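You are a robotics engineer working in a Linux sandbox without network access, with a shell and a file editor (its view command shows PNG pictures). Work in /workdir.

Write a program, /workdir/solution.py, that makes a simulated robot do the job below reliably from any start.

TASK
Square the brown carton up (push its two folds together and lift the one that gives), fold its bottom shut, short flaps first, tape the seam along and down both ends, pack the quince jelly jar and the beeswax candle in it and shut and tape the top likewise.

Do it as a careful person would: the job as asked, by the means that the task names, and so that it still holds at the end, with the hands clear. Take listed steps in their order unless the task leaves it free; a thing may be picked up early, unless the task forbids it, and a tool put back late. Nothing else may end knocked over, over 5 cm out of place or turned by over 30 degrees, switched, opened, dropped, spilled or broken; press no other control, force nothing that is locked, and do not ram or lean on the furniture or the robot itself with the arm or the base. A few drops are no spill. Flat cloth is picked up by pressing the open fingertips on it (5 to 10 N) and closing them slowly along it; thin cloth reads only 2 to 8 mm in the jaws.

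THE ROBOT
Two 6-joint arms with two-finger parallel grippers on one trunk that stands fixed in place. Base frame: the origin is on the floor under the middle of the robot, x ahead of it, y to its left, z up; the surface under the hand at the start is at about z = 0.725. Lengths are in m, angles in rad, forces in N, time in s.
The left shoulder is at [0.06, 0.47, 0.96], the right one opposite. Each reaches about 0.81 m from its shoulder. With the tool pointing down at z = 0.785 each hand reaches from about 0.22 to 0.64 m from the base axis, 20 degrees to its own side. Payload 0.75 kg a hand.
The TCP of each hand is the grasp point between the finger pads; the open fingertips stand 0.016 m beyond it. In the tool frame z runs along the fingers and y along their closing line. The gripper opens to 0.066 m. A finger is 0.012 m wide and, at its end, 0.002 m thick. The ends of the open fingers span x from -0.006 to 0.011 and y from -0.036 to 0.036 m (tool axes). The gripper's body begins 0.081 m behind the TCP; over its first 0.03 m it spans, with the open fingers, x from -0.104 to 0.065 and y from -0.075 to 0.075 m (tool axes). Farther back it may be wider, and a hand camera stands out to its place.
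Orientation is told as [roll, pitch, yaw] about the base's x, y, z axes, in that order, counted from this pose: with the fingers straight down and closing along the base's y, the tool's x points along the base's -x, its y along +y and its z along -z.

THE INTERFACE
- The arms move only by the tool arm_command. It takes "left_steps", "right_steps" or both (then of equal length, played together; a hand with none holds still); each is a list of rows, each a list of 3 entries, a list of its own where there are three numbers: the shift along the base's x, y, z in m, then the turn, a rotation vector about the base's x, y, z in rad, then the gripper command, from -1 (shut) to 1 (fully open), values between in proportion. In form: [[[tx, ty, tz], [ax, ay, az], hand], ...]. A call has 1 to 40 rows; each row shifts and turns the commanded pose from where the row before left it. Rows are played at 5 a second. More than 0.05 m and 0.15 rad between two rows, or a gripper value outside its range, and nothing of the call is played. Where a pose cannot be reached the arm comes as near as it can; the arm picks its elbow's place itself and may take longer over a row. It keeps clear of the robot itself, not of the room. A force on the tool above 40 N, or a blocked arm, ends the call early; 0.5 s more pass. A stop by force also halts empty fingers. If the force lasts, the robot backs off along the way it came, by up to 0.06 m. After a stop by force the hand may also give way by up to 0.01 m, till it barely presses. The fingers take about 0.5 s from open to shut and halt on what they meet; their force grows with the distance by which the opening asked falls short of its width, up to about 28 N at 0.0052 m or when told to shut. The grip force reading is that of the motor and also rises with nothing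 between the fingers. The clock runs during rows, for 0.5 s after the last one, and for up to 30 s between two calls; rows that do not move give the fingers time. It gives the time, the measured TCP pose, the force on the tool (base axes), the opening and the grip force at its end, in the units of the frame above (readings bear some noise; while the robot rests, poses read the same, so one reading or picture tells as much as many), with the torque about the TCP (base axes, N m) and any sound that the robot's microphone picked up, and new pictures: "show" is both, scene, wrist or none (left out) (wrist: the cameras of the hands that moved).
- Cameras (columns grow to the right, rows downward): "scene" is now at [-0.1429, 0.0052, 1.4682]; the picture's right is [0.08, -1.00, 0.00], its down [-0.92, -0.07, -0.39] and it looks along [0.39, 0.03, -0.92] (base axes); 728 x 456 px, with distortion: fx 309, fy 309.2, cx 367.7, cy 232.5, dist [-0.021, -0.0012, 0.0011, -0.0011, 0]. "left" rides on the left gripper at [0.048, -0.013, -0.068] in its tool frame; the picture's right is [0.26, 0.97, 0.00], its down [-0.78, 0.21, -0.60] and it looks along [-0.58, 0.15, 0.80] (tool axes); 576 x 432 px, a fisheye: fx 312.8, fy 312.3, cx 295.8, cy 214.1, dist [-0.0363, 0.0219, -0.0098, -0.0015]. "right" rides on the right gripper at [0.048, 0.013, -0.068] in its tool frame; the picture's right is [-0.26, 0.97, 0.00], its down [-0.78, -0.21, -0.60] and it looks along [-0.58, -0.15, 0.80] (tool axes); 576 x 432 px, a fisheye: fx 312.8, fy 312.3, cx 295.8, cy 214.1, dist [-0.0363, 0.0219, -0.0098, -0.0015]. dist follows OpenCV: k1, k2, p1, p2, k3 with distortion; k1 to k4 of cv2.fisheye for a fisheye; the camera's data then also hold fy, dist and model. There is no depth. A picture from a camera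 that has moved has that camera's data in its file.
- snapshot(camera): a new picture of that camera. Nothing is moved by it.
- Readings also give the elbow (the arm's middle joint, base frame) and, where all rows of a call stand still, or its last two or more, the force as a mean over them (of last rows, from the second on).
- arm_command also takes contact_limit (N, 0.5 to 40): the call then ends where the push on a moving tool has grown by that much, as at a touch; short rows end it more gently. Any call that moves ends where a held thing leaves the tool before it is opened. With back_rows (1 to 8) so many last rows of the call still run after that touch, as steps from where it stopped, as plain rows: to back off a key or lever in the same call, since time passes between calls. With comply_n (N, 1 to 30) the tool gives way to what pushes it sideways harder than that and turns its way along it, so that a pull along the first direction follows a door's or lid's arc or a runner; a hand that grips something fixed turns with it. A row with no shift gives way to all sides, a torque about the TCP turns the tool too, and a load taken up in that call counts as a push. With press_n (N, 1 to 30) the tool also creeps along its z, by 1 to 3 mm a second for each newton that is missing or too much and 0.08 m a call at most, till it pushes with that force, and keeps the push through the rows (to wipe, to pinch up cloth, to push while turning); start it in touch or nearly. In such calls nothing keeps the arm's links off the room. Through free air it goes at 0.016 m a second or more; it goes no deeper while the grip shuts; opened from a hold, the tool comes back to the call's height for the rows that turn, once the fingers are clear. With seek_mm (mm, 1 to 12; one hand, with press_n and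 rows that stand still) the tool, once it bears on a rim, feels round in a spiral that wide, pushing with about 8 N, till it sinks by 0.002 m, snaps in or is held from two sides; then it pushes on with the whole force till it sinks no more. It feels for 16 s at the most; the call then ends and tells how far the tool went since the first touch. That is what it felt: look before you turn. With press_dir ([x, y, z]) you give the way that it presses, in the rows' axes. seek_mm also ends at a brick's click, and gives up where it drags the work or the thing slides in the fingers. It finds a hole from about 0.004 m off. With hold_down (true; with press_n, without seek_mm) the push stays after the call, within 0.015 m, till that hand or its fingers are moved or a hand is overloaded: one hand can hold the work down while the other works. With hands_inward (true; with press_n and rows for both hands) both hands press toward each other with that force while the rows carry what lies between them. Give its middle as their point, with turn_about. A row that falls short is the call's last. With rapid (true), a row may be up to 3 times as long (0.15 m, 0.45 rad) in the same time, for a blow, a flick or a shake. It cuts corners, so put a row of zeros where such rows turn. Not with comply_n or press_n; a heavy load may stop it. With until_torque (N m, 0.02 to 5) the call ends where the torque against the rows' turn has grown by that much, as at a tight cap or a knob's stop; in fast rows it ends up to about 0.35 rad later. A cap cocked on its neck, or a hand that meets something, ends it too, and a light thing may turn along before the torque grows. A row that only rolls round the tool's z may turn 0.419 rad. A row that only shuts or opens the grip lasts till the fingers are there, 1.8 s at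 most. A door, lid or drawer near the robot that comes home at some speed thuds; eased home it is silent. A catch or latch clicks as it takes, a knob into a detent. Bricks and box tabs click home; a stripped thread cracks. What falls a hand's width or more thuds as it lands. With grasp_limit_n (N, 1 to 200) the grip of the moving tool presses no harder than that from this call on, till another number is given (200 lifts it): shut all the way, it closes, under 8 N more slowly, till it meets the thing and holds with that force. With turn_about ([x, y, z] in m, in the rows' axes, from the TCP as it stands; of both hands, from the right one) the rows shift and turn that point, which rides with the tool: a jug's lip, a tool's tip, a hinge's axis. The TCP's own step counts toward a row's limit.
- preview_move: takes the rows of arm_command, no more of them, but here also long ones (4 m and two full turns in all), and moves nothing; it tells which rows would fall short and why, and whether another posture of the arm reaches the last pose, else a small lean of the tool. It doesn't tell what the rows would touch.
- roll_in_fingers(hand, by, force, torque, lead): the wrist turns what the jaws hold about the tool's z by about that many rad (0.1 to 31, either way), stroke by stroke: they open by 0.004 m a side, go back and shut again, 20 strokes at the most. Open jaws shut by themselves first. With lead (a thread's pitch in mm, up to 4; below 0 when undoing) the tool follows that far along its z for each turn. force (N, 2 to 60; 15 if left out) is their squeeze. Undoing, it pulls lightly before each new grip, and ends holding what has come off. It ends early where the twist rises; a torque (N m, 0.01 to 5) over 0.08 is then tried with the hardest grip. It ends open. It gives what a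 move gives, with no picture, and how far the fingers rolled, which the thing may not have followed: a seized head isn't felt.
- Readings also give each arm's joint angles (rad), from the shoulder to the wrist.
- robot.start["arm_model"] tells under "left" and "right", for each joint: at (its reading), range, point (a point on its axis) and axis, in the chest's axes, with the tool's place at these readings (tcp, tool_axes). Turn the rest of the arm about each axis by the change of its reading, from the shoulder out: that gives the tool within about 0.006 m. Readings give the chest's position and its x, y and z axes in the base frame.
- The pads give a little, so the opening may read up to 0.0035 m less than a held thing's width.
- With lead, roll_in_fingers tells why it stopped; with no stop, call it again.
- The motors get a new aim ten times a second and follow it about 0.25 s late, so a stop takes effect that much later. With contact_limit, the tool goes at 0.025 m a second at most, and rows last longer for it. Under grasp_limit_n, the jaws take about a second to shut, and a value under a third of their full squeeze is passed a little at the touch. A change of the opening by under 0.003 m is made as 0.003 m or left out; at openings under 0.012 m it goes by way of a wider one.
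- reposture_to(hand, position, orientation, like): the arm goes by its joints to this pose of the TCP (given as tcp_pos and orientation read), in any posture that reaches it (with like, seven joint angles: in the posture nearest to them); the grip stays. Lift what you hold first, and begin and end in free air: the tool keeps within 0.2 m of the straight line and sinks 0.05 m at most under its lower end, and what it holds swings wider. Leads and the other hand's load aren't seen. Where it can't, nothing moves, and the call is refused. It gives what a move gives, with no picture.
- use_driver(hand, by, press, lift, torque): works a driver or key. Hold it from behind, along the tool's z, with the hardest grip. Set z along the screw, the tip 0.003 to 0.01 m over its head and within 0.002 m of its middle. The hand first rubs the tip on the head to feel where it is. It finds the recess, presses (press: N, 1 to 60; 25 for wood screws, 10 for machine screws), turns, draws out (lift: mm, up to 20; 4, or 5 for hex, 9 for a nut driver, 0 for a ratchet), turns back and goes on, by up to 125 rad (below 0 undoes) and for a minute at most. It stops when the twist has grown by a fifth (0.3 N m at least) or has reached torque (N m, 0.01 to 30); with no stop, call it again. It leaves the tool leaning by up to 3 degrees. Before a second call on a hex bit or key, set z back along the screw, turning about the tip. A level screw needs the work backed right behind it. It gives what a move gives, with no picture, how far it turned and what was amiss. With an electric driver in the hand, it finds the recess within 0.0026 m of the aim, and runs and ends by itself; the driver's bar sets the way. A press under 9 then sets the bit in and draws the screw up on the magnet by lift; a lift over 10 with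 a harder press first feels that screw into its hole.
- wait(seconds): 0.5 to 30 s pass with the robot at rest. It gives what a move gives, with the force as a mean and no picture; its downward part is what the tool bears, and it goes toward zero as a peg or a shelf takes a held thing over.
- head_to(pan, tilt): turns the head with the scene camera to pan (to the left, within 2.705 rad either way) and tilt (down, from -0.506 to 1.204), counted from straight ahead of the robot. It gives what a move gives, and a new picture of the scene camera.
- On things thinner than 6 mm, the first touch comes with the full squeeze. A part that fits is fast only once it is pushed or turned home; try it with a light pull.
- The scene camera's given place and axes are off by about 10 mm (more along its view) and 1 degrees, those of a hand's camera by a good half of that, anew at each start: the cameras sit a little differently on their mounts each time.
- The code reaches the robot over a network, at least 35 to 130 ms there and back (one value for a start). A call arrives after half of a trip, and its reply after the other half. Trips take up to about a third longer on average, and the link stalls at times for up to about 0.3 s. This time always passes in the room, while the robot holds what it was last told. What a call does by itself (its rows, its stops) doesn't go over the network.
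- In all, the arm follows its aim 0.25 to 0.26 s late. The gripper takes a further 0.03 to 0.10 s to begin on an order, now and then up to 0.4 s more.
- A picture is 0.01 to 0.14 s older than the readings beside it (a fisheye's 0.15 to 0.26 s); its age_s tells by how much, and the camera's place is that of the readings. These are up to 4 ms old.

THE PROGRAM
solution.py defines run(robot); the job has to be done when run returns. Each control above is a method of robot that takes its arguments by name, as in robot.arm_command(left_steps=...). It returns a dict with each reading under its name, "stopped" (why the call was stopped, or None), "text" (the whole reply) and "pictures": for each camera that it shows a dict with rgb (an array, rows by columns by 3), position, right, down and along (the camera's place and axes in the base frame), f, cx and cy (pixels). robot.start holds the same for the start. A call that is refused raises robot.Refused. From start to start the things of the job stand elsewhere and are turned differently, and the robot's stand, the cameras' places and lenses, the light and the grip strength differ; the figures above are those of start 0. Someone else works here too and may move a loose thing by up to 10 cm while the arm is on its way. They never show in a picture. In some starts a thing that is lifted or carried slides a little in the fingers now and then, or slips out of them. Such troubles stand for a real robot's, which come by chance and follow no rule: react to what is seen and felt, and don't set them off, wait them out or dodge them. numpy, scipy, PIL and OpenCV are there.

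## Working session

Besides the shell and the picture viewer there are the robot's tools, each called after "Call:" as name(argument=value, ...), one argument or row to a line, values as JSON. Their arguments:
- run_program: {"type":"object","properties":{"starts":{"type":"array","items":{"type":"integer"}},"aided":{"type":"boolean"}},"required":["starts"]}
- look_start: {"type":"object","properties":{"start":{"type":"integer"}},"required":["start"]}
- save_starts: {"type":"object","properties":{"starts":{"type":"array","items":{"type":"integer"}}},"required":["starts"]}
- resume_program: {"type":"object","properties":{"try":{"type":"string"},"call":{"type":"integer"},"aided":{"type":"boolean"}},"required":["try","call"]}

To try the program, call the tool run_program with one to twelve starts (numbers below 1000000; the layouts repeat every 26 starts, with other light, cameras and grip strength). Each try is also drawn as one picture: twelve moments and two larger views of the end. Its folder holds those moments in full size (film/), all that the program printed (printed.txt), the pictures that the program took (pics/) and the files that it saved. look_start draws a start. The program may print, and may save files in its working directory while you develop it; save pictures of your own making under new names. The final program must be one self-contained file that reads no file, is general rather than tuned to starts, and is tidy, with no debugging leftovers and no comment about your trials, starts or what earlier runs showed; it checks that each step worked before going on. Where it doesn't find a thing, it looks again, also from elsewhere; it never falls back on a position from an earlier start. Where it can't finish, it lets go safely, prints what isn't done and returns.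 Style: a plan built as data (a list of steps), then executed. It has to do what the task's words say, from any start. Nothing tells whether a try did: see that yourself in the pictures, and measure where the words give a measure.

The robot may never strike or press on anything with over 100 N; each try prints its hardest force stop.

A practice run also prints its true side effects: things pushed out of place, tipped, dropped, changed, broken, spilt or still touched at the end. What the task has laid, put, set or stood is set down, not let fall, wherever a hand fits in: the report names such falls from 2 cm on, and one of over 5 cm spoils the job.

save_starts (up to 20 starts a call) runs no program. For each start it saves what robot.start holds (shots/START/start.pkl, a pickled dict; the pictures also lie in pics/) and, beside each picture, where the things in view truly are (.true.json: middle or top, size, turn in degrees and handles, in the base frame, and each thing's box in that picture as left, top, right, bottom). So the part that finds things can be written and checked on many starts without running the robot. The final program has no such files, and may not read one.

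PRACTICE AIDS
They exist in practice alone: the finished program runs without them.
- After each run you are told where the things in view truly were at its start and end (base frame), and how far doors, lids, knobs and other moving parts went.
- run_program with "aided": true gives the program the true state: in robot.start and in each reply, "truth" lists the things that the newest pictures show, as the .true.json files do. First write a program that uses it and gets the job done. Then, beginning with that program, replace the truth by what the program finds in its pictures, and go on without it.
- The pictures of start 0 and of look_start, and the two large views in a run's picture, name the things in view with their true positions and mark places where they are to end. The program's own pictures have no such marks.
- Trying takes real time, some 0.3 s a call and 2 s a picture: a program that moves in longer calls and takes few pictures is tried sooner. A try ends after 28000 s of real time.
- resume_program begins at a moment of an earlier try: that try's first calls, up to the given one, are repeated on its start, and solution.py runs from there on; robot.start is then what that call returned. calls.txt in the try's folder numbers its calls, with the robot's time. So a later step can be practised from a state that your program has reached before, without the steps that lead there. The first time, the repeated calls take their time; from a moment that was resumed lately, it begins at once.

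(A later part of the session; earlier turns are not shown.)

```bash
cd /workdir/dev; cat job3.py job4.py
```

```text
    def fold_short(self):
        """Creases the two short flaps against their walls and, holding them so, turns the carton for taping."""
        arms = self.arms

        def arc(box, h, angle, force=0., radius=.045):
            out, angle = SIDE[h] * box.u, rad(angle)
            R = rolled(h, box.top + LONG / 2 * out + .04 * Z, leaning(rad(8), -out, box.u))
            inward = -np.cos(angle) * out - np.sin(angle) * Z
            on_flap = box.top - .004 * Z + (LONG / 2 - radius * np.sin(angle)) * out + radius * np.cos(angle) * Z
            return tip_at(on_flap - .004 * inward - .012 * R[:, 0] + .034 * np.sign(R[:, 1] @ out) * R[:, 1], R, force * inward, 1)
        box = self.hover(lambda box: {h: arc(box, h, -20, radius=.1) for h in HANDS})
        arms.place({h: arc(box, h, -25) for h in HANDS}, .003)
        arms.move({h: [arc(box, h, a, 4 * (a > 0)) for a in np.linspace(-10, 125, 10)] + [arc(box, h, 125)] for h in HANDS}, step=.008)
        arms.show('in')  #D
        for grip in (0, -.5, -1):
            arms.set_grip({h: grip for h in HANDS}, 5, grasp_limit_n=15)
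        arms.show('creased')  #D
        demand(all(.0045 < arms.opening(h) < .02 for h in HANDS), 'a short flap was not folded')
        place, held = box.but(**TAPING[box.stance]), {h: arms.at(h) for h in HANDS}
        self.carton = box.toward(place, .5).but(flaps=SHORT_FOLDED)
        arms.move(in_turn([carried(held, box, box.toward(place, k), .01) for k in np.linspace(0, 1, 7)] + [carried(held, box, place, -.002)]), step=.012, turn=.06)
        arms.show('carried')  #D
        arms.set_grip({h: .4 for h in HANDS}, 3, grasp_limit_n=200)
        arms.move({h: [arms.goal[h].moved(.02 * Z, grip=.7), eased(h, arms.goal[h].moved(.11 * Z))] for h in HANDS}, step=.015)
        self.look(**TAPING[box.stance])

    def fold_long(self):
        """Creases one long flap after the other, the second hand backing the carton."""
        arms = self.arms

        def arc(box, h, angle, force=0., radius=.05, push=0.):
            out, angle = -SIDE[h] * box.d, rad(angle)
            R = rolled(h, box.top + WIDE / 2 * out + .04 * Z, leaning(rad(41 - 5 * SIDE[h]), -out, box.d))
            inward = -np.cos(angle) * out - np.sin(angle) * Z
            on_flap = box.top + (WIDE / 2 - radius * np.sin(angle)) * out + radius * np.cos(angle) * Z
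            return eased(h, tip_at(on_flap - .004 * inward, R, force * inward - push * out, -1))

        def crease(h, backing):
            """Follows the flap round, pushing the harder the less it gives."""
            angle, force = 0., 5.
            arms.move({h: arc(box, h, 0, 1), **backing(1)}, step=.006)
            for _ in range(16):
                arms.move({h: arc(box, h, angle + 14, force), **backing(force * np.cos(rad(angle)))}, step=.006)
                tip = arms.at(h).tip - box.top
                reached = np.degrees(np.arctan2(WIDE / 2 + .004 + SIDE[h] * tip @ box.d, tip[2]))
                print('crease', h, round(reached), round(np.hypot(WIDE / 2 + SIDE[h] * tip @ box.d, tip[2]), 3), force)  #D
                force = min(force + 2.5, 15) if reached < angle + 8 else max(force - 1, 6)
                angle = max(angle, reached)
                if angle > 60:
                    return arms.move(in_turn([{h: arc(box, h, a, f), **backing(0)} for a, f in ((80, 7), (90, 8), (90, 13))]), step=.006)
            raise Trouble('a long flap would not fold')
        if self.carton.off(self.carton.but(**TAPING[self.carton.stance])) > .045 and not self.carton.flaps[2:].any():
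            self.fold_short()
        box = self.hover(lambda box: {h: arc(box, h, -25, radius=.1) for h in HANDS})
        beside = arc(box, 'left', 0, radius=.015).moved(.018 * box.d)
        arms.place({'right': arc(box, 'right', -20), 'left': beside}, .003)
        crease('right', lambda force: {'left': arc(box, 'left', 0, force, .015)})
        arms.show('one')  #D
        arms.place({'left': [beside, arc(box, 'left', -20)]}, .003, step=.01)
        crease('left', lambda force: {'right': arc(box, 'right', 90, 13, push=.7 * force)})
        arms.show('two')  #D
        arms.wait(3)
        arms.move({h: [arc(box, h, 90, 5), arc(box, h, 50), eased(h, arc(box, h, 40).moved(.05 * Z - SIDE[h] * .05 * box.d))] for h in HANDS}, step=.015)
        self.perhaps = [box.but(flaps=CREASED * folded) for folded in ([1, 1, 1, 0], [1, 1, 0, 1])]
        self.verify(self.look(flaps=CREASED).flaps.all(), 'a long flap still stands')

    def hold_shut(self):
        """The left hand presses both long flaps down, astride the seam near its end."""
        arms = self.arms

        def astride(box, z, force=0., grip=1):
            return {'left': tip_at(box.top - .06 * box.u + z * Z, leaning(rad(25), box.u, -box.d), -force * Z, grip)}
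        box = self.hover(lambda box: astride(box, .1))
        arms.place(astride(box, .05))
        arms.move(in_turn([astride(box, *stage) for stage in ((.024, 0, 1), (.022, 8, .9), (.016, 15, .7), (.008, 18, .5), (0, 18, .3))]), step=.006)
        arms.move(astride(box, arms.at('left').tip[2] - box.top[2], 20, .1), step=.006)
        arms.show('hold', 'left')  #D
        demand(arms.at('left').tip[2] < box.top[2] + .017, 'the long flaps would not go down')
        self.carton = box.but(flaps=SHUT)
        self.verify(self.eyes.carton_stayed(self.carton, .016), 'the carton seems to give way under the hand')

    def find_gun(self):
        self.rest(['right'])
        return self.eyes.gun()

    def grip_gun(self, seen, grasp):
        """Takes the lying gun's handle in a loose grip. grasp(gun) is the hand's pose for that."""
        arms = self.arms
        gun = self.approach(seen, lambda gun: {'right': grasp(gun).moved(.2 * Z, grip=1)}, self.eyes.gun_stayed, self.find_gun)
        if not self.gun_astray and (self.gun_home is None or gun.off(self.gun_home) > .03):
            self.gun_home = within_wrist(gun, GUN_MASS, 18)
        self.gun_astray = True
        arms.place({'right': grasp(gun).moved(.055 * Z)}, .003)
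        arms.place({'right': grasp(gun)}, step=.015)
        arms.set_grip({'right': -1}, 8, grasp_limit_n=12)
        arms.show('grip', 'right')  #D
        demand(.016 < arms.opening('right') < .032, 'the handle of the tape gun was missed')
        return gun

    def release_gun(self):
        self.arms.set_grip({'right': 1}, 4, grasp_limit_n=200)
        self.arms.shift('right', .15 * Z, step=.02)

    def slide_gun(self):
        """Slides the gun back to its place, if it has come to lie elsewhere. A wide turn is made away from the carton."""
        def grasp(gun):
            bearing = gun_bearing(gun)
            return Way(gun.point(GUN_GRIP), Rz(np.clip(gun.yaw, bearing - 2.9, bearing + 2.9)) @ DOWNWARD)
        gun, home = self.find_gun(), self.gun_home
        print('   gun off home %.0f mm' % (gun.off(home) * 1e3))  #D
        if gun.off(home) > .03:
            gun = unwound(self.grip_gun(gun, lambda gun: grasp(unwound(gun))))
            self.arms.set_grip({'right': -1}, 4, grasp_limit_n=200)
            aside = np.array([.4, min(home.p[1], -.39), home.p[2]])
            stations = [gun] + [Spot(aside, yaw) for yaw in (gun.yaw, home.yaw) if abs(gun.yaw - home.yaw) > .7] + [home]
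            path = [a.toward(b, k) for a, b in zip(stations, stations[1:]) for k in np.linspace(0, 1, 10)]
            self.arms.place({'right': [grasp(spot).moved(.004 * Z) for spot in path] + [grasp(home)]}, .003, step=.012, turn=.06)
            self.release_gun()
            demand(self.find_gun().off(home) < .035, 'the tape gun is not in its place')
        self.gun_astray = False

    def gun_stages(self, gun):
        """The hand's way while it stands the gun up over its nose. Its turns are the same however the gun has shifted in it."""
        stages = (45, -4, 0), (52, -10, 0), (60, -20, 0), (67, -33, 0), (74, -50, .02), (82, -70, .04), (90, -90, .06)
        axes = gun_in_hand(SWIVEL)[1]
        in_hand = self.in_hand[0] + (self.in_hand[1] - axes) @ GUN_NOSE, axes
        return [holding(*gun_raised(gun, *stage), in_hand).moved(force=(GUN_WEIGHT if stage[2] else 2) * Z) for stage in stages]

    def swivel_gun(self, gun, angles):
        ways = [holding(*gun_raised(gun, a), gun_in_hand(a)).moved(force=2 * (a > 0) * Z) for a in angles]
        self.arms.move({'right': ways}, step=.014)

    def bear_gun(self):
        self.arms.load['right'] = GUN_WEIGHT, self.in_hand[0] + self.in_hand[1] @ GUN_MASS

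    def sight_gun(self):
        """Sees how the gun truly lies to the hand as it is read."""
        demand(self.arms.holds('right'), 'the tape gun has left the hand')
        at = self.arms.at('right')
        roller, axes = self.eyes.held_gun(self.roller(), at.R @ self.in_hand[1], at.p, self.carton)
        self.in_hand = at.R.T @ (roller - at.p), at.R.T @ axes
        self.bear_gun()

    def show_gun(self):
        """Holds the gun beside the far end, where all of it can be seen."""
        self.arms.move(self.gun_at(self.carton.on_seam(-.16, .02) - .1 * self.carton.d, -8), step=.02)
        self.sight_gun()

    def take_gun(self):
        """Lifts the gun's handle in a loose grip, so that it swivels, and then stands the gun up."""
        arms = self.arms
        if self.gun_astray:
            self.slide_gun()
        gun = self.grip_gun(self.find_gun(), lambda gun: holding(*gun_raised(within_wrist(gun, GUN_GRIP), 0), gun_in_hand(0)))
        gun = within_wrist(gun, GUN_NOSE)
        self.swivel_gun(gun, np.linspace(5, SWIVEL, 8))
        arms.set_grip({'right': -1}, 5, grasp_limit_n=200)
        self.in_hand = gun_in_hand(SWIVEL)
        arms.move({'right': self.gun_stages(gun)}, step=.015)
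        arms.goal['right'] = arms.goal['right'].moved()
        self.bear_gun()
        arms.world(gun=self.in_hand)  #D
        self.show_gun()

    def lay_gun(self):
        """Sets the gun on its nose, and lets it swivel back in a loose grip."""
        arms = self.arms
        self.show_gun()
        stages = self.gun_stages(self.gun_home)[::-1]
        arms.place({'right': stages[0].moved()}, .003, step=.02)
        arms.goal['right'], arms.load['right'] = arms.goal['right'].moved(force=GUN_WEIGHT * Z), None
        arms.move({'right': stages}, step=.012)
        self.in_hand = None
        arms.show('nose down', 'right')  #D
        arms.set_grip({'right': -1}, 4, grasp_limit_n=12)
        self.swivel_gun(self.gun_home, np.linspace(SWIVEL - 3, 0, 8))
        arms.world(gun=None, box=None)  #D
        self.release_gun()

    def return_gun(self):
        if self.in_hand is not None:
            self.lay_gun()
        self.slide_gun()

    def withdraw_gun(self):
        """Takes the gun up off the carton and toward the robot, from wherever it is."""
        box, roller = self.carton, self.roller()
        lean = np.degrees(np.arcsin(self.arms.at('right').R @ self.in_hand[1][:, 0] @ box.u))
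        above = np.r_[roller[:2], box.top[2] + .045]
        aside = above - (.13 + (above - box.top) @ box.d) * box.d
        self.arms.move(in_turn([self.gun_at(above, min(lean, 30)), self.gun_at(aside, min(lean, 10))]), step=.012, turn=.07)

    def gun_at(self, point, lean, force=(0, 0, 0)):
        return {'right': holding(point, gun_rolling(-self.carton.u, lean), self.in_hand, force)}

    def roller(self):
        at = self.arms.at('right')
        return at.p + at.R @ self.in_hand[0]

    def told(self, tag):  #D
        arms, ahead = self.arms, -self.carton.u; v = self.roller() - self.carton.top; F = np.array(arms.last['right_ft_force'])  #D
        print(tag, '%4.0f %3.0f %4.0f' % (v @ ahead * 1e3, v @ np.cross(Z, ahead) * 1e3, v[2] * 1e3), 'F %.0f %.0f' % (F @ ahead, F[2]), 'op', arms.opening('right'), ''.join(s[0] for s in arms.sounds))  #D
  #D
    def roll(self, start, end, into, lean, force):
        """Presses the roller on at start, rolls it to end, harder where the tape is not heard to stick, and lifts it."""
        arms, off, along, heard = self.arms, start - .014 * into, unit(end - start), len(self.arms.sounds)
        length, clear = (end - start) @ along, self.carton.on_seam(0, .008)[2]

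        def stuck():
            return sum(strips(arms.sounds[heard:]))

        def gone():
            return (self.roller() - start) @ along
        arms.shift('right', max(0, clear - self.roller()[2]) * Z, step=.012)
        arms.place(self.gun_at(np.r_[off[:2], max(off[2], clear)], lean), .004, step=.015, turn=.07)
        self.sight_gun()
        arms.place(self.gun_at(off, lean), step=.012, turn=.07)
        depth = 0.
        for _ in range(3):
            arms.move(self.gun_at(start + depth * into, lean, force * into), step=.004)
            self.told('press')  #D
            gap = np.clip((self.roller() - start) @ into - depth, -.01, .01)
            gap *= not MOCK  #D
            if abs(gap) < .003:
                break
            depth += .8 * gap
        before = self.roller()
        self.sight_gun()
        depth += (self.roller() - before) @ into
        if gone() > .007:
            arms.move(self.gun_at(start + depth * into, lean, force * into), step=.003, turn=.03)
            self.told('back')  #D
        aim = gone()
        count, due = stuck(), aim + (CELL + .002 if stuck() else .6 * CELL)
        while aim < length + .009 and gone() < length - .002:
            if due < gone() < length - .012 and force < 12:
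                force += 2
                print('harder', force)  #D
            else:
                aim += np.clip(length - gone(), .004, .008)
            arms.move(self.gun_at(start + aim * along + depth * into, lean, force * into), step=.003, turn=.03)
            if stuck() != count:
                count, due = stuck(), gone() + CELL + .002
        self.told('rolled'); arms.sounds += ['rip'] * 9 * MOCK  #D
        last = start + gone() * along + depth * into
        arms.move(in_turn([self.gun_at(last - up * into, lean) for up in (0, .016)]), step=.006)

    def lay(self, pieces, start, end, into, lean):
        """Rolls till at least so many pieces stick in one pass: if need be again, harder, and from a little elsewhere.
        Tells whether they have joined on to the strip."""
        along, sounds, first = unit(end - start), self.arms.sounds, len(self.arms.sounds)
        for force, back, aside in ((7, 0, 0), (9, .007, 0), (9, -.005, .008), (9, .007, -.008), (9, 0, .015), (9, 0, -.015)):
            shift, heard = aside * self.carton.d, len(sounds)
            self.roll(start + shift - back * along, end + shift, into, lean, force)
            if max(strips(sounds[heard:])) >= pieces:
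                return strips(sounds[first:])[0] > 0
        raise Trouble('the tape would not stick')

    def tape_far_end(self):
        """Rolls up the far wall and onto the seam: again, and nearer to the corner, if the strip parts there."""
        arms, box = self.arms, self.carton
        arms.world(box=(box.top - .085 * Z, np.column_stack([box.u, box.d, Z]), np.array([.1035, .068, .085])))  #D
        arms.move(self.gun_at(box.on_seam(-.15, .03) - .02 * box.d, -8), step=.02)
        self.sight_gun()
        for nearer in (0, .005, .01):
            self.lay(3, box.on_end(1, .04), box.on_end(1, .003 - nearer / 2), -box.u, -8)
            if self.lay(2, box.on_seam(-.096 - nearer), box.on_seam(-.042), -Z, 13):
                break

    def tape_seam(self):
        """Now that the first pieces keep the flaps down, the left hand makes way."""
        arms, box = self.arms, self.carton
        hand = arms.at('left')
        arms.move({'left': [hand, hand.moved(.02 * Z), hand.moved(.05 * Z - .06 * box.u + .14 * box.d)]}, step=.008)
        arms.travel({'left': Way([.34, .24, 1.], self.beside_seam(0)['left'].R, grip=0)})
        self.lay(5, box.on_seam(-.05), box.on_seam(.066), -Z, 15)
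        self.carton = box.but(taped=True)

    def beside_seam(self, back, force=0.):
        box = self.carton
        R = leaning(rad(42), -box.d, box.u)
        return {'left': eased('left', tip_at(box.top + .015 * box.u + .042 * box.d + .002 * Z - back * R[:, 2], R, -force * Z, 0))}

    def tape_near_end(self):
        """The left hand keeps the carton in its place. At the end the gun is drawn off, which cuts the strip."""
        arms, box = self.arms, self.carton
        arms.move(self.gun_at(box.on_seam(.056, .016), NEAR_LEAN), step=.015, turn=.07)
        arms.place(self.beside_seam(.04), .004)
        arms.move(in_turn([self.beside_seam(.004), self.beside_seam(0, 12)]), step=.006)
        arms.show('held', 'left')  #D
        for nearer in (0, .005, .01):
            self.lay(1, box.on_seam(.056), box.on_seam(.1 + nearer), -Z, NEAR_LEAN)
            if self.lay(2, box.on_end(-1, .002 - nearer / 2), box.on_end(-1, .043), box.u, NEAR_LEAN):
                break
        stages = (.025, .04, 40), (.05, .03, 30), (.055, -.035, 22)
        arms.move(in_turn([self.gun_at(box.on_end(-1, down) - out * box.u, lean) for out, down, lean in stages]), step=.008, turn=.06)
        arms.move(self.gun_at(box.on_seam(.14, .02) - .13 * box.d, 10), step=.015)
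        print('sounds', ''.join(s[0] for s in arms.sounds))  #D
        arms.sounds += ['snap'] * MOCK  #D
        demand(not strips(arms.sounds)[-1], 'the tape was not cut')
        arms.move(in_turn([self.beside_seam(0), self.beside_seam(.06)]), step=.008)
        self.rest(['left'])

    def check_tape(self):
        self.verify(not self.eyes.bare_pieces(self.look()), 'the strip of tape seems to have a gap')
```

```bash
cd /workdir/dev; cat job5.py job6.py dbg.py dbg2.py logwrap.py
```

```text
    def clasp(self, spot, pitch, place, tipped):
        """Takes the inverted carton by its end walls between the pads of the outer fingers, and sets it down
        at place, tipped away from the robot. spot: how far toward the far wall and the top from its middle."""
        arms = self.arms

        def between(box, k, gap, lift=0., force=0., back=0., up=0.):
            now, angle = box.toward(place, k), k * rad(tipped)
            A = Rz(now.yaw + np.pi / 2) @ Ry(angle)
            middle = np.array([now.x, now.y, TABLE + HEIGHT['inverted'] * np.cos(angle) + (WIDE + CARD) / 2 * np.sin(angle) + lift])
            ways = {}
            for h in HANDS:
                out, R = -SIDE[h] * Y, Ry(rad(pitch)) @ leaning(rad(22), SIDE[h] * Y, Y) @ Rz(SIDE[h] * rad(pitch) / 6)
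                point = [spot[0], 0, spot[1]] + (LONG / 2 + gap) * out + .033 * SIDE[h] * R[:, 1] + back * Ry(rad(pitch)) @ Z
                ways[h] = eased(h, tip_at(middle + A @ point + up * (Z - .4 * X), A @ R, -force * A @ out, 1), .59)
            return ways

        def gap_at(k):
            return np.mean([SIDE[h] * (arms.at(h).p - way.p) @ box.toward(place, k).u for h, way in between(box, k, 0).items()])
        if self.carton.stance != 'inverted':
            return
        box = self.hover(lambda box: between(box, 0, .07, back=.03, up=.05))
        arms.place(between(box, 0, .03, back=.035), .004)
        arms.place(between(box, 0, .028), .003, step=.012)
        for limit in (5, 7, 10):
            demand(arms.move(between(box, 0, -.026), step=.004, contact_limit=limit), 'the end walls were missed')
            gap = gap_at(0)
            arms.move(between(box, 0, gap, 0, SQUEEZE), step=.005)
            arms.show('clamped %.0f %.0f' % (gap * 1e3, gap_at(0) * 1e3))  #D
            if gap - gap_at(0) < .005 or MOCK: gap *= not MOCK; break  #D
            if gap - gap_at(0) < .005:
                break
        demand(gap - gap_at(0) < .009, 'the end walls give no hold')
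        self.perhaps = [place]
        arms.move(between(box, 0, gap, .02, SQUEEZE), step=.005)
        for shares in np.linspace(.05, 1, 12).reshape(3, 4):
            arms.move(in_turn([between(box, k, gap, .032, SQUEEZE) for k in shares]), step=.01, turn=.06)
            arms.show('carried %.0f' % (gap_at(shares[-1]) * 1e3))  #D
            if MOCK: continue  #D
            gap += np.clip(gap_at(shares[-1]) - gap, -.006, .006)
        arms.move(between(box, 1, gap, -.002, SQUEEZE), step=.006)
        arms.show('set')  #D
        arms.move(in_turn([between(box, 1, gap), between(box, 1, gap + .018), between(box, 1, gap + .03, up=.05)]), step=.01)
        self.carton, self.perhaps = place, [box]
        demand(self.look().stance == place.stance, 'the carton slipped between the hands')

    def straighten(self):
        self.clasp((0, WALL / 2 - .016), -15, self.carton.but(x=.45, y=0., yaw=-np.pi / 2), 0)

    def lay_down(self):
        """Tips the inverted carton, so that it lies with its open end toward the robot."""
        self.clasp((.022 - WIDE / 2, -.015), -63, Carton('lying', .455, 0., -np.pi / 2, taped=True), 90)

    def pack(self, name, side):
        """Sets a thing on the carton's floor, on its far (1) or near (-1) side. The hand's camera faces the free side."""
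        arms = self.arms

        def over(foot, up=0., grip=None):
            across = side * np.cross(Z, self.carton.u)
            return {'left': Way(foot + (ITEM_HEIGHT[name] - .002 + up) * Z, leaning(rad(8), across, np.cross(Z, across)), grip=grip)}

        def find():
            self.rest()
            return self.eyes.item(name)

        def beneath(item):
            arms.place(over(item.p, .045), .003)
            return self.eyes.item_under_hand(name, item)
        foot = self.approach(find(), lambda item: over(item.p, .09, 1), beneath, find).p
        arms.place(over(foot, .035))
        arms.place(over(foot), step=.012)
        arms.set_grip({'left': -1}, 7, grasp_limit_n=14)
        arms.show('grip', 'left')  #D
        demand(.04 < arms.opening('left') < .056, f'the {name} was missed')
        self.way_back = [over(foot, .19), over(foot)]
        arms.move(in_turn([over(foot, .02), over(foot, .19)]), step=.02)
        box = self.carton = self.eyes.carton([self.carton])
        floor = np.r_[(box.c + side * .029 * np.cross(Z, box.u))[:2], TABLE + .005]
        arms.place(over(floor, .19), step=.025)
        arms.show('above', 'left'); arms.snap('left')  #D
        arms.place(over(floor, .03), step=.015)
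        arms.touch(['left'], over(floor)['left'].tip[2])
        arms.show('down', 'left')  #D
        demand(arms.opening('left') > .04, f'the {name} has left the hand')
        arms.set_grip({'left': 1}, 4, grasp_limit_n=200)
        self.way_back = []
        arms.move(over(floor, .15), step=.02)
        self.eyes.item_under_hand(name, Spot(floor)); arms.snap()  #D
        self.rest()

    def let_go(self):
        """Sets down what the hands hold, opens them and takes them away."""
        arms = self.arms
        arms.wait(.5)
        with suppress(Trouble):
            if self.in_hand is not None and arms.holds('right'):
                self.withdraw_gun()
                self.lay_gun()
            elif self.way_back and arms.holds('left'):
                arms.shift('left', (self.way_back[0]['left'].p - arms.goal['left'].p) * Z, step=.02)
                arms.place(in_turn(self.way_back), .003, step=.02)
        self.in_hand, self.way_back, arms.load['right'] = None, [], None
        laden = list(filter(arms.holds, HANDS))
        if laden:
            with suppress(Trouble):
                drop = min(arms.at(h).tip[2] for h in laden) - TABLE
                arms.move({h: eased(h, arms.goal[h].moved(-drop * Z)) for h in laden}, step=.005, contact_limit=6)
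            arms.set_grip(dict.fromkeys(laden, 1), grasp_limit_n=200)
        self.rest()

    def recover(self):
        self.let_go()
        if self.carton.stance != 'lying' and not self.carton.taped:
            self.perhaps += [self.carton.but(flaps=flaps) for flaps in (OPEN, SHORT_FOLDED, CREASED, SHUT)]
        self.look()


# back: how many steps before it the work is taken up again, if the step fails.
Step = namedtuple('Step', 'what action arguments back', defaults=((), 0))
ATTEMPTS = 5


def shutting(end):
    return [Step(f'fold the short {end} flaps', Job.fold_short),
            Step(f'fold the long {end} flaps', Job.fold_long),
            Step(f'hold the {end} shut', Job.hold_shut),
            Step('take the tape gun', Job.take_gun, back=1),
            Step(f'tape the far end of the {end}', Job.tape_far_end, back=2),
            Step(f'tape the seam of the {end}', Job.tape_seam, back=3),
            Step(f'tape the near end of the {end}', Job.tape_near_end, back=4),
            Step('put the tape gun back', Job.return_gun),
            Step(f'check the tape of the {end}', Job.check_tape, back=6)]


PLAN = [Step('find the carton', Job.begin),
        Step('square the carton up', Job.square),
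        Step('stand it bottom up', Job.stand, ('inverted',), back=1),
        *shutting('bottom'),
        Step('set the carton straight', Job.straighten),
        Step('lay it on its side', Job.lay_down, back=1),
        Step('stand it on its bottom', Job.stand, ('upright',)),
        Step(f'pack the {JAR}', Job.pack, (JAR, 1)),
        Step(f'pack the {CANDLE}', Job.pack, (CANDLE, -1)),
        *shutting('top')]


def run(robot):
    job, setbacks, index = Job(robot), Counter(), 0
    index = restore(job, setbacks)  #D
    while index < len(PLAN) and max(setbacks.values(), default=0) < ATTEMPTS:
        step = PLAN[index]
        if mark(job, index, setbacks): return  #D
        try:
            step.action(job, *step.arguments)
            index += 1
        except (Trouble, robot.Refused) as trouble:
            print(f'Setback ({step.what}): {trouble}')
            if setback(job, trouble, setbacks): return  #D
            setbacks[index] += 1
            index -= step.back * (setbacks[index] < ATTEMPTS)
            with suppress(Trouble, robot.Refused):
                job.recover()
    mark(job, index, setbacks)  #D
    for doubt in job.doubts:
        print(f'Not sure: {doubt}')
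    print('Not done: ' + '; '.join(step.what for step in PLAN[index:]) if PLAN[index:] else 'Done.')
import pickle, copy, traceback
STATES, MOCK, OPT = {}, False, globals().get('OPT', {})
def _pack(v):
    if isinstance(v, Way): return ('__way', v.p.copy(), v.R.copy(), v.wrench.copy(), v.grip)
    if type(v).__name__ == 'Carton': return ('__carton', {n: getattr(v, n) for n in ('stance', 'x', 'y', 'yaw', 'angle', 'flaps', 'taped')})
    if type(v).__name__ == 'Spot': return ('__spot', v.p.copy(), v.yaw)
    if type(v) is dict: return {k: _pack(x) for k, x in v.items()}
    if type(v) is list: return [_pack(x) for x in v]
    return copy.deepcopy(v)
def _unpack(v):
    if isinstance(v, tuple) and v and isinstance(v[0], str):
        if v[0] == '__way': return Way(v[1], v[2], v[3][:3], v[4], v[3][3:])
        if v[0] == '__carton': return Carton(**v[1])
        if v[0] == '__spot': return Spot(v[1], v[2])
    if type(v) is dict: return {k: _unpack(x) for k, x in v.items()}
    if type(v) is list: return [_unpack(x) for x in v]
    return v
np.set_printoptions(precision=3, suppress=True, linewidth=200)
_demand = demand
def demand(c, why):
    if not c and MOCK and 'reach' not in why and 'flip' not in why: return
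    _demand(c, why)
_Arms = Arms
class Arms(_Arms):
    job = None
    def __init__(s, robot):
        global MOCK
        MOCK = getattr(robot._r, 'mock', 0) is True
        s.T = {}; s.now = {}; s.sounds = []; super().__init__(robot); s.note(robot.start)
    def note(s, r):
        if r.get('truth'):
            s.now = {t['name'].replace('brown carton ', ''): t for t in r['truth']}; s.T.update(s.now)
        for l in r.get('text', '').split('\n'):
            if 'out of reach' in l: print('   !!!', l[:200])
        if r.get('heard') and set(str(r['heard']).replace(',', ' ').split()) - {'rip', 'snap'}: print('   ))', r['heard'])
        if r.get('stopped'): print('   STOP', r['stopped'][:110])
        super().note(r)
        if s.job is not None and 'left_tcp_pos' in r:
            STATES[round(s.last['clock'], 1)] = dict(arms=_pack({k: v for k, v in s.__dict__.items() if k not in ('robot', 'last', 'now', 'job', 'T')}), index=s.index,
                job=_pack({k: v for k, v in s.job.__dict__.items() if k not in ('arms', 'eyes')}), mount=getattr(s.job.eyes, 'mount', None))
        return r
    def world(s, **kw):
        if MOCK: s.robot._r.world(**kw)
    def show(s, tag, *hs):
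        for h in hs or HANDS:
            a, g = s.at(h), s.goal[h]
            print(tag, h[0], 't', s.last['clock'], *([np.degrees(np.delete(s.last[h + '_joint angles'], 2)).round()] if MOCK else []), 'p', a.p, 'e', np.round((a.p - g.p) * 1000), np.round(np.degrees(rvec(a.R @ g.R.T))), 'F', s.last[h + '_ft_force'], 'op', s.opening(h))
    def snap(s, c='scene', say=True):
        r = s.note(s.robot.snapshot(camera=c))
        if say and r.get('truth'): s.state()
        return r['pictures'][c]
    def state(s):
        T = s.now; g = lambda n: ('%.0f' % (T[n]['now'] + 0.01)) if n in T else '?'
        w = [T[n]['now'] for n in ('left wall', 'right wall') if n in T] + [180 - T[n]['now'] for n in ('back wall',) if n in T]
        o = ['wall', '%.0f' % w[0] if w else '?']
        for e in ('bottom', 'top'): o += [e[0] + '[' + ' '.join(g(f'{k} {e} flap') for k in ('left', 'right', 'front', 'back')) + ']']
        for n, t in T.items():
            if n == 'brown carton' or (('jar' in n or 'candle' in n) and t['centre'][1] < .2): o.append(f"{n[-3:]} {t['centre']} y{t['yaw']} t{t['tilt']}")
            elif 'tape' in n and 'gun' not in n: o.append(str(t))
        print('   TRUE', *o)
def restore(job, setbacks):
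    a = job.arms; a.index = 0
    if 'RESUME' in globals():
        S = pickle.loads(RESUME); a.__dict__.update(_unpack(S['arms'])); job.__dict__.update(_unpack(S['job'])); job.eyes.mount = S['mount']; a.index = S['index']
        if MOCK: a.robot._r.pose = {h: (a.order[h].p, a.order[h].R) for h in HANDS}
    a.job = job; a.index = OPT.get('start', a.index)
    if OPT.get('recover'):
        job.recover(); a.index -= PLAN[a.index].back
    if 'pre' in OPT: exec(OPT['pre'], globals(), {'job': job})
    return a.index
def mark(job, index, setbacks):
    a = job.arms; a.index = index; a.wait(.5); name = PLAN[index].action.__name__ if index < len(PLAN) else 'end'
    STATES[round(a.last['clock'], 1)]['before'] = name
    print('==== STEP', index, name, 't', a.last['clock'])
    return index == OPT.get('stop')
def setback(job, trouble, setbacks):
    print('   at t', job.arms.last['clock'], ' '.join(f'{f.name}:{f.lineno}' for f in traceback.extract_tb(trouble.__traceback__)[1:]))
    if not MOCK: job.arms.snap()
    return MOCK or sum(setbacks.values()) >= OPT.get('setbacks', 6)
def true_carton(T):
    exs = [s * np.array(T[n]['axis']) for n, s in (('front bottom flap', -1), ('back bottom flap', 1), ('front top flap', 1), ('back top flap', -1)) if n in T]
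    eys = [-np.array(T[n]['axis']) for n in ('left wall', 'back wall', 'right wall') if n in T]
    w = [T[n]['now'] for n in ('left wall', 'right wall') if n in T] + [180 - T[n]['now'] for n in ('back wall',) if n in T]
    if not exs or not eys or 'brown carton' not in T: return None
    ex = unit(np.mean(exs, 0)); ey = np.mean(eys, 0); ey = unit(ey - ex * (ey @ ex)); ez = np.cross(ex, ey); th = rad(w[0])
    d = np.cos(th) * ex + np.sin(th) * ez; c = np.array(T['brown carton']['centre']) + .0018 * ez + .0645 * d
    u = ex if ex[1] < 0 else -ex
    if abs(ez[2]) > .99: return Carton('lying', c[0], c[1], np.arctan2(u[1], u[0]), np.arccos(u @ (d if d[2] > 0 else -d)))
    if abs(ey[2]) > .99: return Carton('inverted' if ey[2] < 0 else 'upright', c[0], c[1], np.arctan2(u[1], u[0]), np.arccos(u @ (d if d @ np.cross(Z, u) > 0 else -d)))
def true_gun(g, R):
    hc = np.array(g['centre']) - g['handles'][0]; d = unit(hc); z = unit(np.cross(d, -R[:, 1])); x = rot(-z * np.arcsin(.185)) @ d; A0 = np.array([x, np.cross(z, x), z]).T
    def f(v):
        A = A0 @ rot(v); yaw = rad(g['yaw'])
        return np.r_[(A @ [.094, .0176, 0] - hc) / .0004, (A[2, 2] - np.cos(rad(g['tilt']))) / .005, (A[1, 0] * np.cos(yaw) - A[0, 0] * np.sin(yaw)) / (.005 * np.hypot(*A[:2, 0]) + 2e-4),
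                     (np.abs(A[2]) @ [.307, .125, .058] - np.diff(g['foot_top_z'])[0]) / .001, v / .5]
    A = A0 @ rot(least_squares(f, np.zeros(3), diff_step=None, xtol=1e-4).x)
    return np.array(g['handles'][0]) + A @ [.234, -.034, 0], A
def _report(s, name, f, q):
    T = s.arms.now; e = ''
    if name == 'carton':
        c = true_carton(T)
        if c: e = ('STANCE ' + c.stance if c.stance != f.stance else '') + 'err ' + str(np.r_[(f.x - c.x) * 1e3, (f.y - c.y) * 1e3, np.degrees([f.yaw - c.yaw, f.angle - c.angle])].round())
        print('   seen carton', f.stance, f.c[:2], 'yaw %.0f angle %.0f' % (np.degrees(f.yaw), np.degrees(f.angle)), np.degrees(f.flaps[1:]).round(), 'q %.2f' % q, e)
        if T: s.arms.state()
    elif name == 'held':
        (o1, A1), (o0, A0) = f
        if 'green tape gun' in T:
            o, A = true_gun(T['green tape gun'], s.arms.at('right').R); e = 'err ' + str(np.round(((o1 if q > 1.6 else o0) - o) @ A1 * 1e3)) + str(np.degrees(rvec(A.T @ A1)).round())
        print('   held q %.2f' % q, 'change', np.round((o1 - o0) @ A0 * 1e3), np.degrees(rvec(A0.T @ A1)).round(), e)
    elif name == 'tape gun':
        if 'green tape gun' in T:
            g = T['green tape gun']; e = 'err %s %.0f tilt %s' % (np.round((f.point(np.array([-.234, .034, 0])) - g['handles'][0]) * 1e3), np.degrees(f.yaw) - g['yaw'], g['tilt'])
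        print('   seen gun', f.p, 'yaw %.0f q %.2f' % (np.degrees(f.yaw), q), e)
    else:
        if name in T: e = 'err %s tilt %s' % (np.round((f.p - T[name]['centre'])[:2] * 1e3), T[name]['tilt'])
        print('   seen', name, f.p, 'q %.2f' % q, e)
Eyes.report = _report


import pickle as _pk
_run = run
class _Log:
    def __init__(s, r):
        s._r = r; s.start = r.start; s.Refused = r.Refused; s.log = [('start', {}, s._strip(r.start))]
    def _strip(s, r):
        r = dict(r); r['pictures'] = {c: {k: (v if k != 'rgb' else int(np.asarray(v, np.int64).sum())) for k, v in p.items()} for c, p in (r.get('pictures') or {}).items()}; return r
    def __getattr__(s, n):
        def f(**kw):
            r = getattr(s._r, n)(**kw); s.log.append((n, kw, s._strip(r))); return r
        return f
def run(robot):
    import sys, traceback
    L = _Log(robot); mock = getattr(robot, 'mock', False) is True
    if mock: return _run(L)
    out = sys.stdout; sys.stdout = open('log.txt', 'w', buffering=1); note = ''
    try: _run(L)
    except Exception as e:
        note = 'EXC %r at %s' % (e, ' '.join(f'{f.name}:{f.lineno}' for f in traceback.extract_tb(e.__traceback__)[2:])); print(note)
    finally:
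        sys.stdout = out; _pk.dump(L.log, open('log.pkl', 'wb')); _pk.dump(STATES, open('states.pkl', 'wb'))
        print(*[l[:160] for l in open('log.txt').read().split('\n') if l.startswith(('EXC', '>>', 'Not ', 'Done', 'Setback'))][-12:], sep='\n')
```

```bash
cd /workdir/dev; cat eye1.py eye3.py eye4.py
```

```text
BOARD = np.array([-.241, .168, .591, .851])


def blurred(image, sigma):
    return cv2.GaussianBlur(image, (0, 0), sigma)


def pixels(image, uv):
    """The image's values at rows of places between its pixels; nought outside it."""
    uv = uv.astype(np.float32)
    return cv2.remap(image, uv[..., 0], uv[..., 1], cv2.INTER_LINEAR)


class View:
    """A picture with its camera. mount: how far the camera is shifted and turned, in its own axes."""

    def __init__(self, picture, mount):
        self.fisheye, self.dist = picture.get('model') == 'fisheye', np.array(picture['dist'], float)
        scale = 1 / 3 if self.fisheye else 1
        self.rgb = cv2.resize(np.asarray(picture['rgb'], np.float32), None, fx=scale, fy=scale, interpolation=cv2.INTER_AREA)
        axes = Rot.from_matrix(np.column_stack([picture[k] for k in ('right', 'down', 'along')])).as_matrix()
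        self.place, self.axes = picture['position'] + axes @ mount[:3], axes @ rot(mount[3:])
        self.focal = scale * np.array([picture['f'], picture['fy']])
        self.centre = scale * (np.array([picture['cx'], picture['cy']]) + .5) - .5

    def project(self, points):
        q = (points - self.place) @ self.axes
        if self.fisheye:
            aside = np.hypot(q[..., :1], q[..., 1:2]) + 1e-9
            angle = np.minimum(np.arctan2(aside, q[..., 2:]), 1.4)
            return q[..., :2] / aside * angle * np.polyval([*self.dist[::-1], 1], angle ** 2) * self.focal + self.centre
        k1, k2, p1, p2, k3 = self.dist
        x, y = q[..., 0] / q[..., 2], q[..., 1] / q[..., 2]
        r2 = np.minimum(x * x + y * y, 4)
        grow = 1 + r2 * (k1 + r2 * (k2 + r2 * k3)) + 2 * (p1 * y + p2 * x)
        return np.stack([x * grow + p2 * r2, y * grow + p1 * r2], -1) * self.focal + self.centre

    def inside(self, uv, margin=2):
        return ((uv > margin) & (uv < np.array(self.rgb.shape[1::-1]) - 1 - margin)).all(-1)

    def across(self, points, tangents):
        """Where points of edges lie in the picture, and the way across the edges there."""
        uv = self.project(points)
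        along = self.project(points + .001 * tangents) - uv
        return uv, along[..., ::-1] * [1, -1] / (np.linalg.norm(along, axis=-1, keepdims=True) + 1e-9)


def board_outline():
    back, front, side, top = BOARD
    corners = np.array([[front, side, top], [front, -side, top], [back, -side, top], [back, side, top]])
    sides = list(zip(corners, np.roll(corners, -1, 0)))
    return np.vstack([np.linspace(a, b, 74)[2:-2] for a, b in sides]), np.repeat([unit(b - a) for a, b in sides], 70, 0)


def board_edges(view, reach):
    """Points of the outline of the robot's black board, where they are seen, and the way across the edge there."""
    points, tangents = board_outline()
    uv, out = view.across(points, tangents)
    offsets = np.arange(-reach, reach + .1, .25)
    ahead = ((points - view.place) @ view.axes[:, 2] > .2) & view.inside(uv, reach + 1)
    points, uv, out = points[ahead], uv[ahead], out[ahead]
    profile = pixels(blurred(view.rgb, .7), uv[:, None] + offsets[:, None] * out[:, None])
    if reach > 5:
        hue = profile / (profile.sum(-1, keepdims=True) + 20)
        hue -= hue.mean(-1, keepdims=True)
        coloured = np.linalg.norm(hue - np.median(hue[:, :8], (0, 1)), axis=-1) > .05
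        found, good = offsets[coloured.argmax(1)], coloured.any(1) & ~coloured[:, 0]
    else:
        energy = (np.diff(profile, axis=1) ** 2).sum(-1) ** 2
        found, good = energy @ (offsets[1:] - .125) / (energy.sum(1) + 1e-9), energy.max(1) > 6 * energy[:, [0, -1]].max(1) + 4
    return points[good], (uv + found[:, None] * out)[good], out[good]


def camera_mount(pictures):
    """How the scene camera truly sits, from the outline of the robot's own board."""
    mount = np.zeros(6)
    for reach in (28, 10, 3, 3):
        seen = [board_edges(View(picture, mount), reach) for picture in pictures]

        def misses(mount):
            off = [((View(picture, mount).project(points) - uv) * out).sum(1) for picture, (points, uv, out) in zip(pictures, seen)]
            return np.r_[np.concatenate(off) / (reach / 10), mount / [.02, .02, .03, .04, .04, .04]]
        mount = least_squares(misses, mount, loss='cauchy' if reach < 20 else 'soft_l1', x_scale=.01).x
    return mount


class Rod:
    """A round rod or, with a higher power, a boxy one, along the last of its axes. colours: of its side and its ends."""

    def __init__(self, centre, size, colours, axes=np.eye(3), power=2):
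        self.centre, self.half, self.colours, self.axes, self.power = np.array(centre), np.array(size) / 2, colours, axes, power
        turn = np.linspace(0, 2 * np.pi, int(np.clip(size[0] * 500, 14, 48)), endpoint=False) + .1
        ring = np.c_[np.cos(turn), np.sin(turn), 0 * turn]
        self.ring = ring / np.linalg.norm(ring, power, axis=1, keepdims=True) * self.half @ axes.T
        self.end, self.along = self.half[2] * axes[:, 2], np.linspace(-.9, .9, 2 + int(size[2] / .007))[:, None]

    def holds(self, points):
        q = np.abs((points - self.centre) @ self.axes) / (self.half - .0008)
        return (np.linalg.norm(q[..., :2], self.power, axis=-1) < 1) & (q[..., 2] < 1)

    def edges(self, eye):
        """Points of the rims and of the outline seen from the eye, and their tangents."""
        way = np.cross(self.axes[:, 2], eye - self.centre) @ self.axes * self.half
        outline = np.sign(way) * np.abs(way) ** (1 / (self.power - 1))
        outline = outline / np.linalg.norm(outline, self.power) * self.half @ self.axes.T
        round_ = np.roll(self.ring, 1, 0) - np.roll(self.ring, -1, 0)
        points = [self.ring + self.end, self.ring - self.end, self.along * self.end + outline, self.along * self.end - outline]
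        tangents = np.vstack([round_, round_, np.tile(self.end, (2 * len(self.along), 1))])
        return self.centre + np.vstack(points), tangents / np.linalg.norm(tangents, axis=1, keepdims=True)

    def patches(self):
        sides = [(self.ring[::2, None] + half * self.end).reshape(-1, 3) for half in np.array_split(.8 * self.along, 2)]
        ends = np.vstack([k * self.ring[::2] + end * self.end for k in (.5, .82) for end in (-1, 1)])
        return [(self.centre + points, self.colours[i // 2]) for i, points in enumerate(sides + [ends]) if self.colours[i // 2]]


def unhidden(points, eye, rods):
    rays = (eye - points) / np.linalg.norm(eye - points, axis=1, keepdims=True)
    path = points + np.arange(0, .16, .002)[:, None, None] * rays
    return ~np.any([rod.holds(path).any(0) for rod in rods], 0)


def rods_scorer(scene, rods, pose, row, hiders=(), strict=False):
    """Scores rows of parameters by the edges and colours that are in view at this one. pose gives their origins and axes.
    If strict, no colour may be wanting."""
    origin, axes = (a[0] for a in pose(np.array([row])))

    def in_view(points):
        return unhidden(points, eye, rods) & unhidden(origin + points @ axes.T, scene.place, [*hiders, BOARD_ROD])
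    eye = (scene.place - origin) @ axes
    points, tangents = (np.vstack(a) for a in zip(*[rod.edges(eye) for rod in rods]))
    points, tangents = (a[in_view(points)] for a in (points, tangents))
    patches = [(spots[seen], colour) for rod in rods for spots, colour in rod.patches() for seen in [in_view(spots)] if seen.sum() > 2]

    def score(rows, level, hidden_worth=.4):
        origin, axes = pose(rows)
        origin, axes = origin[:, None], axes.transpose(0, 2, 1)
        edge, hidden = scene.edginess(origin + points @ axes, tangents @ axes, level)
        hues = np.array([scene.hue(colour, origin + spots @ axes) for spots, colour in patches])
        return ((edge + hidden_worth * hidden).mean(1) + 1.5 * hues.mean(0)) * (ramp(hues.min(0), 0, .6) if strict else 1)
    return score


BOARD_ROD = Rod([(BOARD[0] + BOARD[1]) / 2, 0, BOARD[3] - .005], [BOARD[1] - BOARD[0], 2 * BOARD[2], .01], (None, None), power=40)
GUN_ROLL = np.array([-.1055, .059, -.001])
GUN = [Rod(GUN_ROLL, [.105, .105, .049], ('orange', 'orange')),
       Rod(GUN_ROLL, [.072, .072, .052], (None, 'green')),
       Rod([0, 0, 0], [.024, .024, .052], (None, 'black')),
       Rod([-.231, .033, 0], [.034, .02, .125], ('green', 'green'), Ry(np.pi / 2), 4)]
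ITEMS = {JAR: [Rod([0, 0, .0535], [.047, .047, .024], ('orange', 'orange')),
               Rod([0, 0, .021], [.047, .047, .042], (None, None)),
               Rod([0, 0, .027], [.048, .048, .027], ('pale', None))],
         CANDLE: [Rod([0, 0, .0275], [.046, .046, .055], ('orange', 'orange'))]}


def on_level(z):
    """Makes poses of rows of x, y and yaw."""
    return lambda rows: (np.c_[rows[:, :2], np.full(len(rows), z)], Rot.from_rotvec(rows[:, 2:] * Z).as_matrix())


def circle(radius, count=16):
    return radius * np.array([heading(a) for a in np.arange(count) * 2 * np.pi / count])


def find_gun(scene):
    """The gun that lies on the table, and how well it fits."""
    pose, spots = on_level(TABLE + .029), grid(np.arange(.2, .7, .006), np.arange(-.62, .1, .006), [TABLE + .054])
    core, roll = (scene.hue(c, spots[:, None] + circle(r)) for c, r in (('green', .026), ('orange', .044)))
    middle = spots[(core + roll).argmax()]

    def about_roll(rows):
        origin, axes = pose(rows)
        return origin - axes @ (GUN_ROLL * [1, 1, 0]), axes
    rows = grid(middle[:1], middle[1:2], rad(np.arange(-180, 180, 10)))
    row = rows[rods_scorer(scene, GUN, about_roll, rows[18])(rows, 2).argmax()]
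    score = rods_scorer(scene, GUN, about_roll, row)
    row = climb(score, row, [.005, .005, .09], (2, 1, 1, 0, 0, 0, 0), 80)
    return Spot(about_roll(row[None])[0][0] + Rz(row[2]) @ GUN_MASS, row[2]), score(row[None], 0, 0)[0]


def find_held_gun(scene, roller, axes, grip, hiders):
    """The gun's roller and axes near the given ones, and how well they fit. grip: where in it the hand holds it."""
    spread = np.array([.006, .0035, .005, .06, .12, .07])
    pivot = axes.T @ (grip - roller)

    def pose(rows):
        turned = axes @ Rot.from_rotvec(rows[:, 3:]).as_matrix()
        return grip + rows[:, :3] @ axes.T - turned @ pivot, turned

    def fit(row, share, levels):
        score = rods_scorer(scene, GUN, pose, row, hiders)
        row = climb(lambda rows, level: score(rows, level) - .02 * ((rows / spread) ** 2).sum(1), row, share * spread, levels)
        return score(row[None], 0)[0], row
    row = max((fit(np.r_[0, 0, 0, 0, swivel, 0], .8, (2, 2, 1, 1, 1, 0)) for swivel in (-.14, 0, .14)), key=lambda fit: fit[0])[1]
    quality, row = fit(row, .3, (1, 0, 0, 0, 0, 0, 0))
    return tuple(a[0] for a in pose(row[None])), quality


def find_item(scene, name, around=(.45, .27), reach=.26):
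    """A thing that stands on the tray or on the table, and how well it fits."""
    def scorer(row, z):
        return rods_scorer(scene, ITEMS[name], on_level(z), row, strict=True)

    def fit(row):
        z = TRAY if scene.hue('green', np.r_[row[:2], TRAY] + circle(.035)[None])[0] > .25 else TABLE
        score = scorer(row, z)
        row = climb(score, row, [.004, .004, 0], (1, 1, 0, 0, 0), 64)
        return Spot(np.r_[row[:2], z]), score(row[None], 0, 0)[0]
    shifts = np.arange(-reach, reach, .006)
    tried = grid(around[0] + shifts, around[1] + shifts, [0])
    return max(map(fit, peaks(tried, scorer(np.r_[around[:2], 0], TRAY)(tried, 1), [.02, .02, 1], 5)), key=lambda fit: fit[1])


WORKING_GAZE, OTHER_GAZES = (0., .95), ((.4, 1.15), (-.4, 1.15))
ENOUGH = {'carton': 1.27, 'tape gun': 2.2, JAR: 2.7, CANDLE: 2.7}


class Eyes:
    def __init__(self, arms):
        self.arms, self.mount = arms, np.zeros(6)

    def gaze(self, pan, tilt):
        return self.arms.note(self.arms.robot.head_to(pan=pan, tilt=tilt))['pictures']['scene']

    def calibrate(self):
        self.mount = camera_mount([self.gaze(*gaze) for gaze in ((.6, 1.2), (-.6, 1.2), (0., 1.2), WORKING_GAZE)])

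    def scene(self, camera='scene'):
        picture = self.arms.note(self.arms.robot.snapshot(camera=camera))['pictures'][camera]
        return Scene(picture, self.mount * (camera == 'scene'))

    def search(self, name, finder):
        """What the finder sees well enough, if need be with the head turned elsewhere."""
        found, quality = finder(self.scene())
        if quality < ENOUGH[name]:
            print('   not seen', name, 'q %.2f' % quality)  #D
            others = [finder(Scene(self.gaze(*gaze), self.mount)) for gaze in OTHER_GAZES]
            found, quality = max(others, key=lambda fit: fit[1])
            self.gaze(*WORKING_GAZE)
        self.report(name, found, quality)  #D
        demand(quality >= ENOUGH[name], f'the {name} is not to be seen')
        return found

    def carton(self, priors):
        return self.search('carton', lambda scene: max((find_carton(scene, prior) for prior in priors), key=lambda fit: fit[1]))

    def carton_stayed(self, carton, within=.009):
        found, quality = find_carton(self.scene(), carton, rigid=True)
        if self.arms.now: self.arms.state()  #D
        print('   stayed? %.0f mm q %.2f' % (found.off(carton) * 1e3, quality))  #D
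        return found.off(carton) < within and quality > 1.05

    def gun(self):
        return self.search('tape gun', find_gun)

    def gun_stayed(self, gun):
        found, quality = find_gun(self.scene())
        print('   gun stayed? %.0f mm q %.2f' % (found.off(gun) * 1e3, quality))  #D
        return found.off(gun) < .008 and quality > ENOUGH['tape gun']

    def held_gun(self, roller, axes, grip, box):
        """The gun's roller and axes; the given ones, if too little of it shows."""
        hider = Rod(box.top - .085 * Z, [LONG + 2 * CARD, WIDE + 2 * CARD, .17], (None, None), Rz(box.yaw), 40)
        seen, quality = find_held_gun(self.scene(), roller, axes, grip, [hider])
        self.report('held', (seen, (roller, axes)), quality)  #D
        return seen if quality > 1.6 else (roller, axes)

    def item(self, name):
        return self.search(name, lambda scene: find_item(scene, name))

    def item_under_hand(self, name, item):
        found, quality = find_item(self.scene('left'), name, item.p, .04)
        print('   under hand q %.2f' % quality, np.round((found.p - item.p) * 1e3))  #D
        return found.off(item) < .02 and quality > 2.5

    def clutter(self):
        """Points of the table that other things take up, and those of them that tall things do."""
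        scene, spots = self.scene(), grid(np.arange(.22, .8, .006), np.arange(-.45, .55, .006), [TABLE])
        specks = spots[:, None] + circle(.003, 4)
        tray = spots[(scene.hue('green', specks + .012 * Z) > .7) & (spots[:, 1] > 0)]
        tall = [spots[scene.hue('white', specks) > .7], X[None]]
        gun, quality = find_gun(scene)
        if quality > ENOUGH['tape gun']:
            tall += [gun.point(point)[None] for rod in GUN for point in rod.edges(Y + Z)[0]]
        for name in ITEMS:
            item, quality = find_item(scene, name)
            if quality > ENOUGH[name]:
                tall.append(item.p + circle(.025))
        return np.vstack(tall + [tray])[:, :2], np.vstack(tall)[:, :2]

    def bare_pieces(self, box):
        """How many pieces of the strip are wanting on the seam and at the top of the near end."""
        scene = self.scene()
        seam = [box.top + (k - 5.5) * CELL * box.u + CARD / 2 * Z for k in range(12)]
        spots = np.array(seam + [box.top - (LONG / 2 + CARD) * box.u - down * Z for down in (.008, .023)])[:, None]
        on, beside = (scene.project(spots + np.outer([-aside, aside], box.d)) for aside in (.01, .043))
        orange = scene.warm + scene.light / 2200
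        print('   tape', pixels(orange, on).mean(1).round(2), pixels(orange, beside).mean(1).round(2))  #D
        return int((pixels(orange, on).mean(1) < np.median(pixels(orange, beside)) + .075).sum())
```

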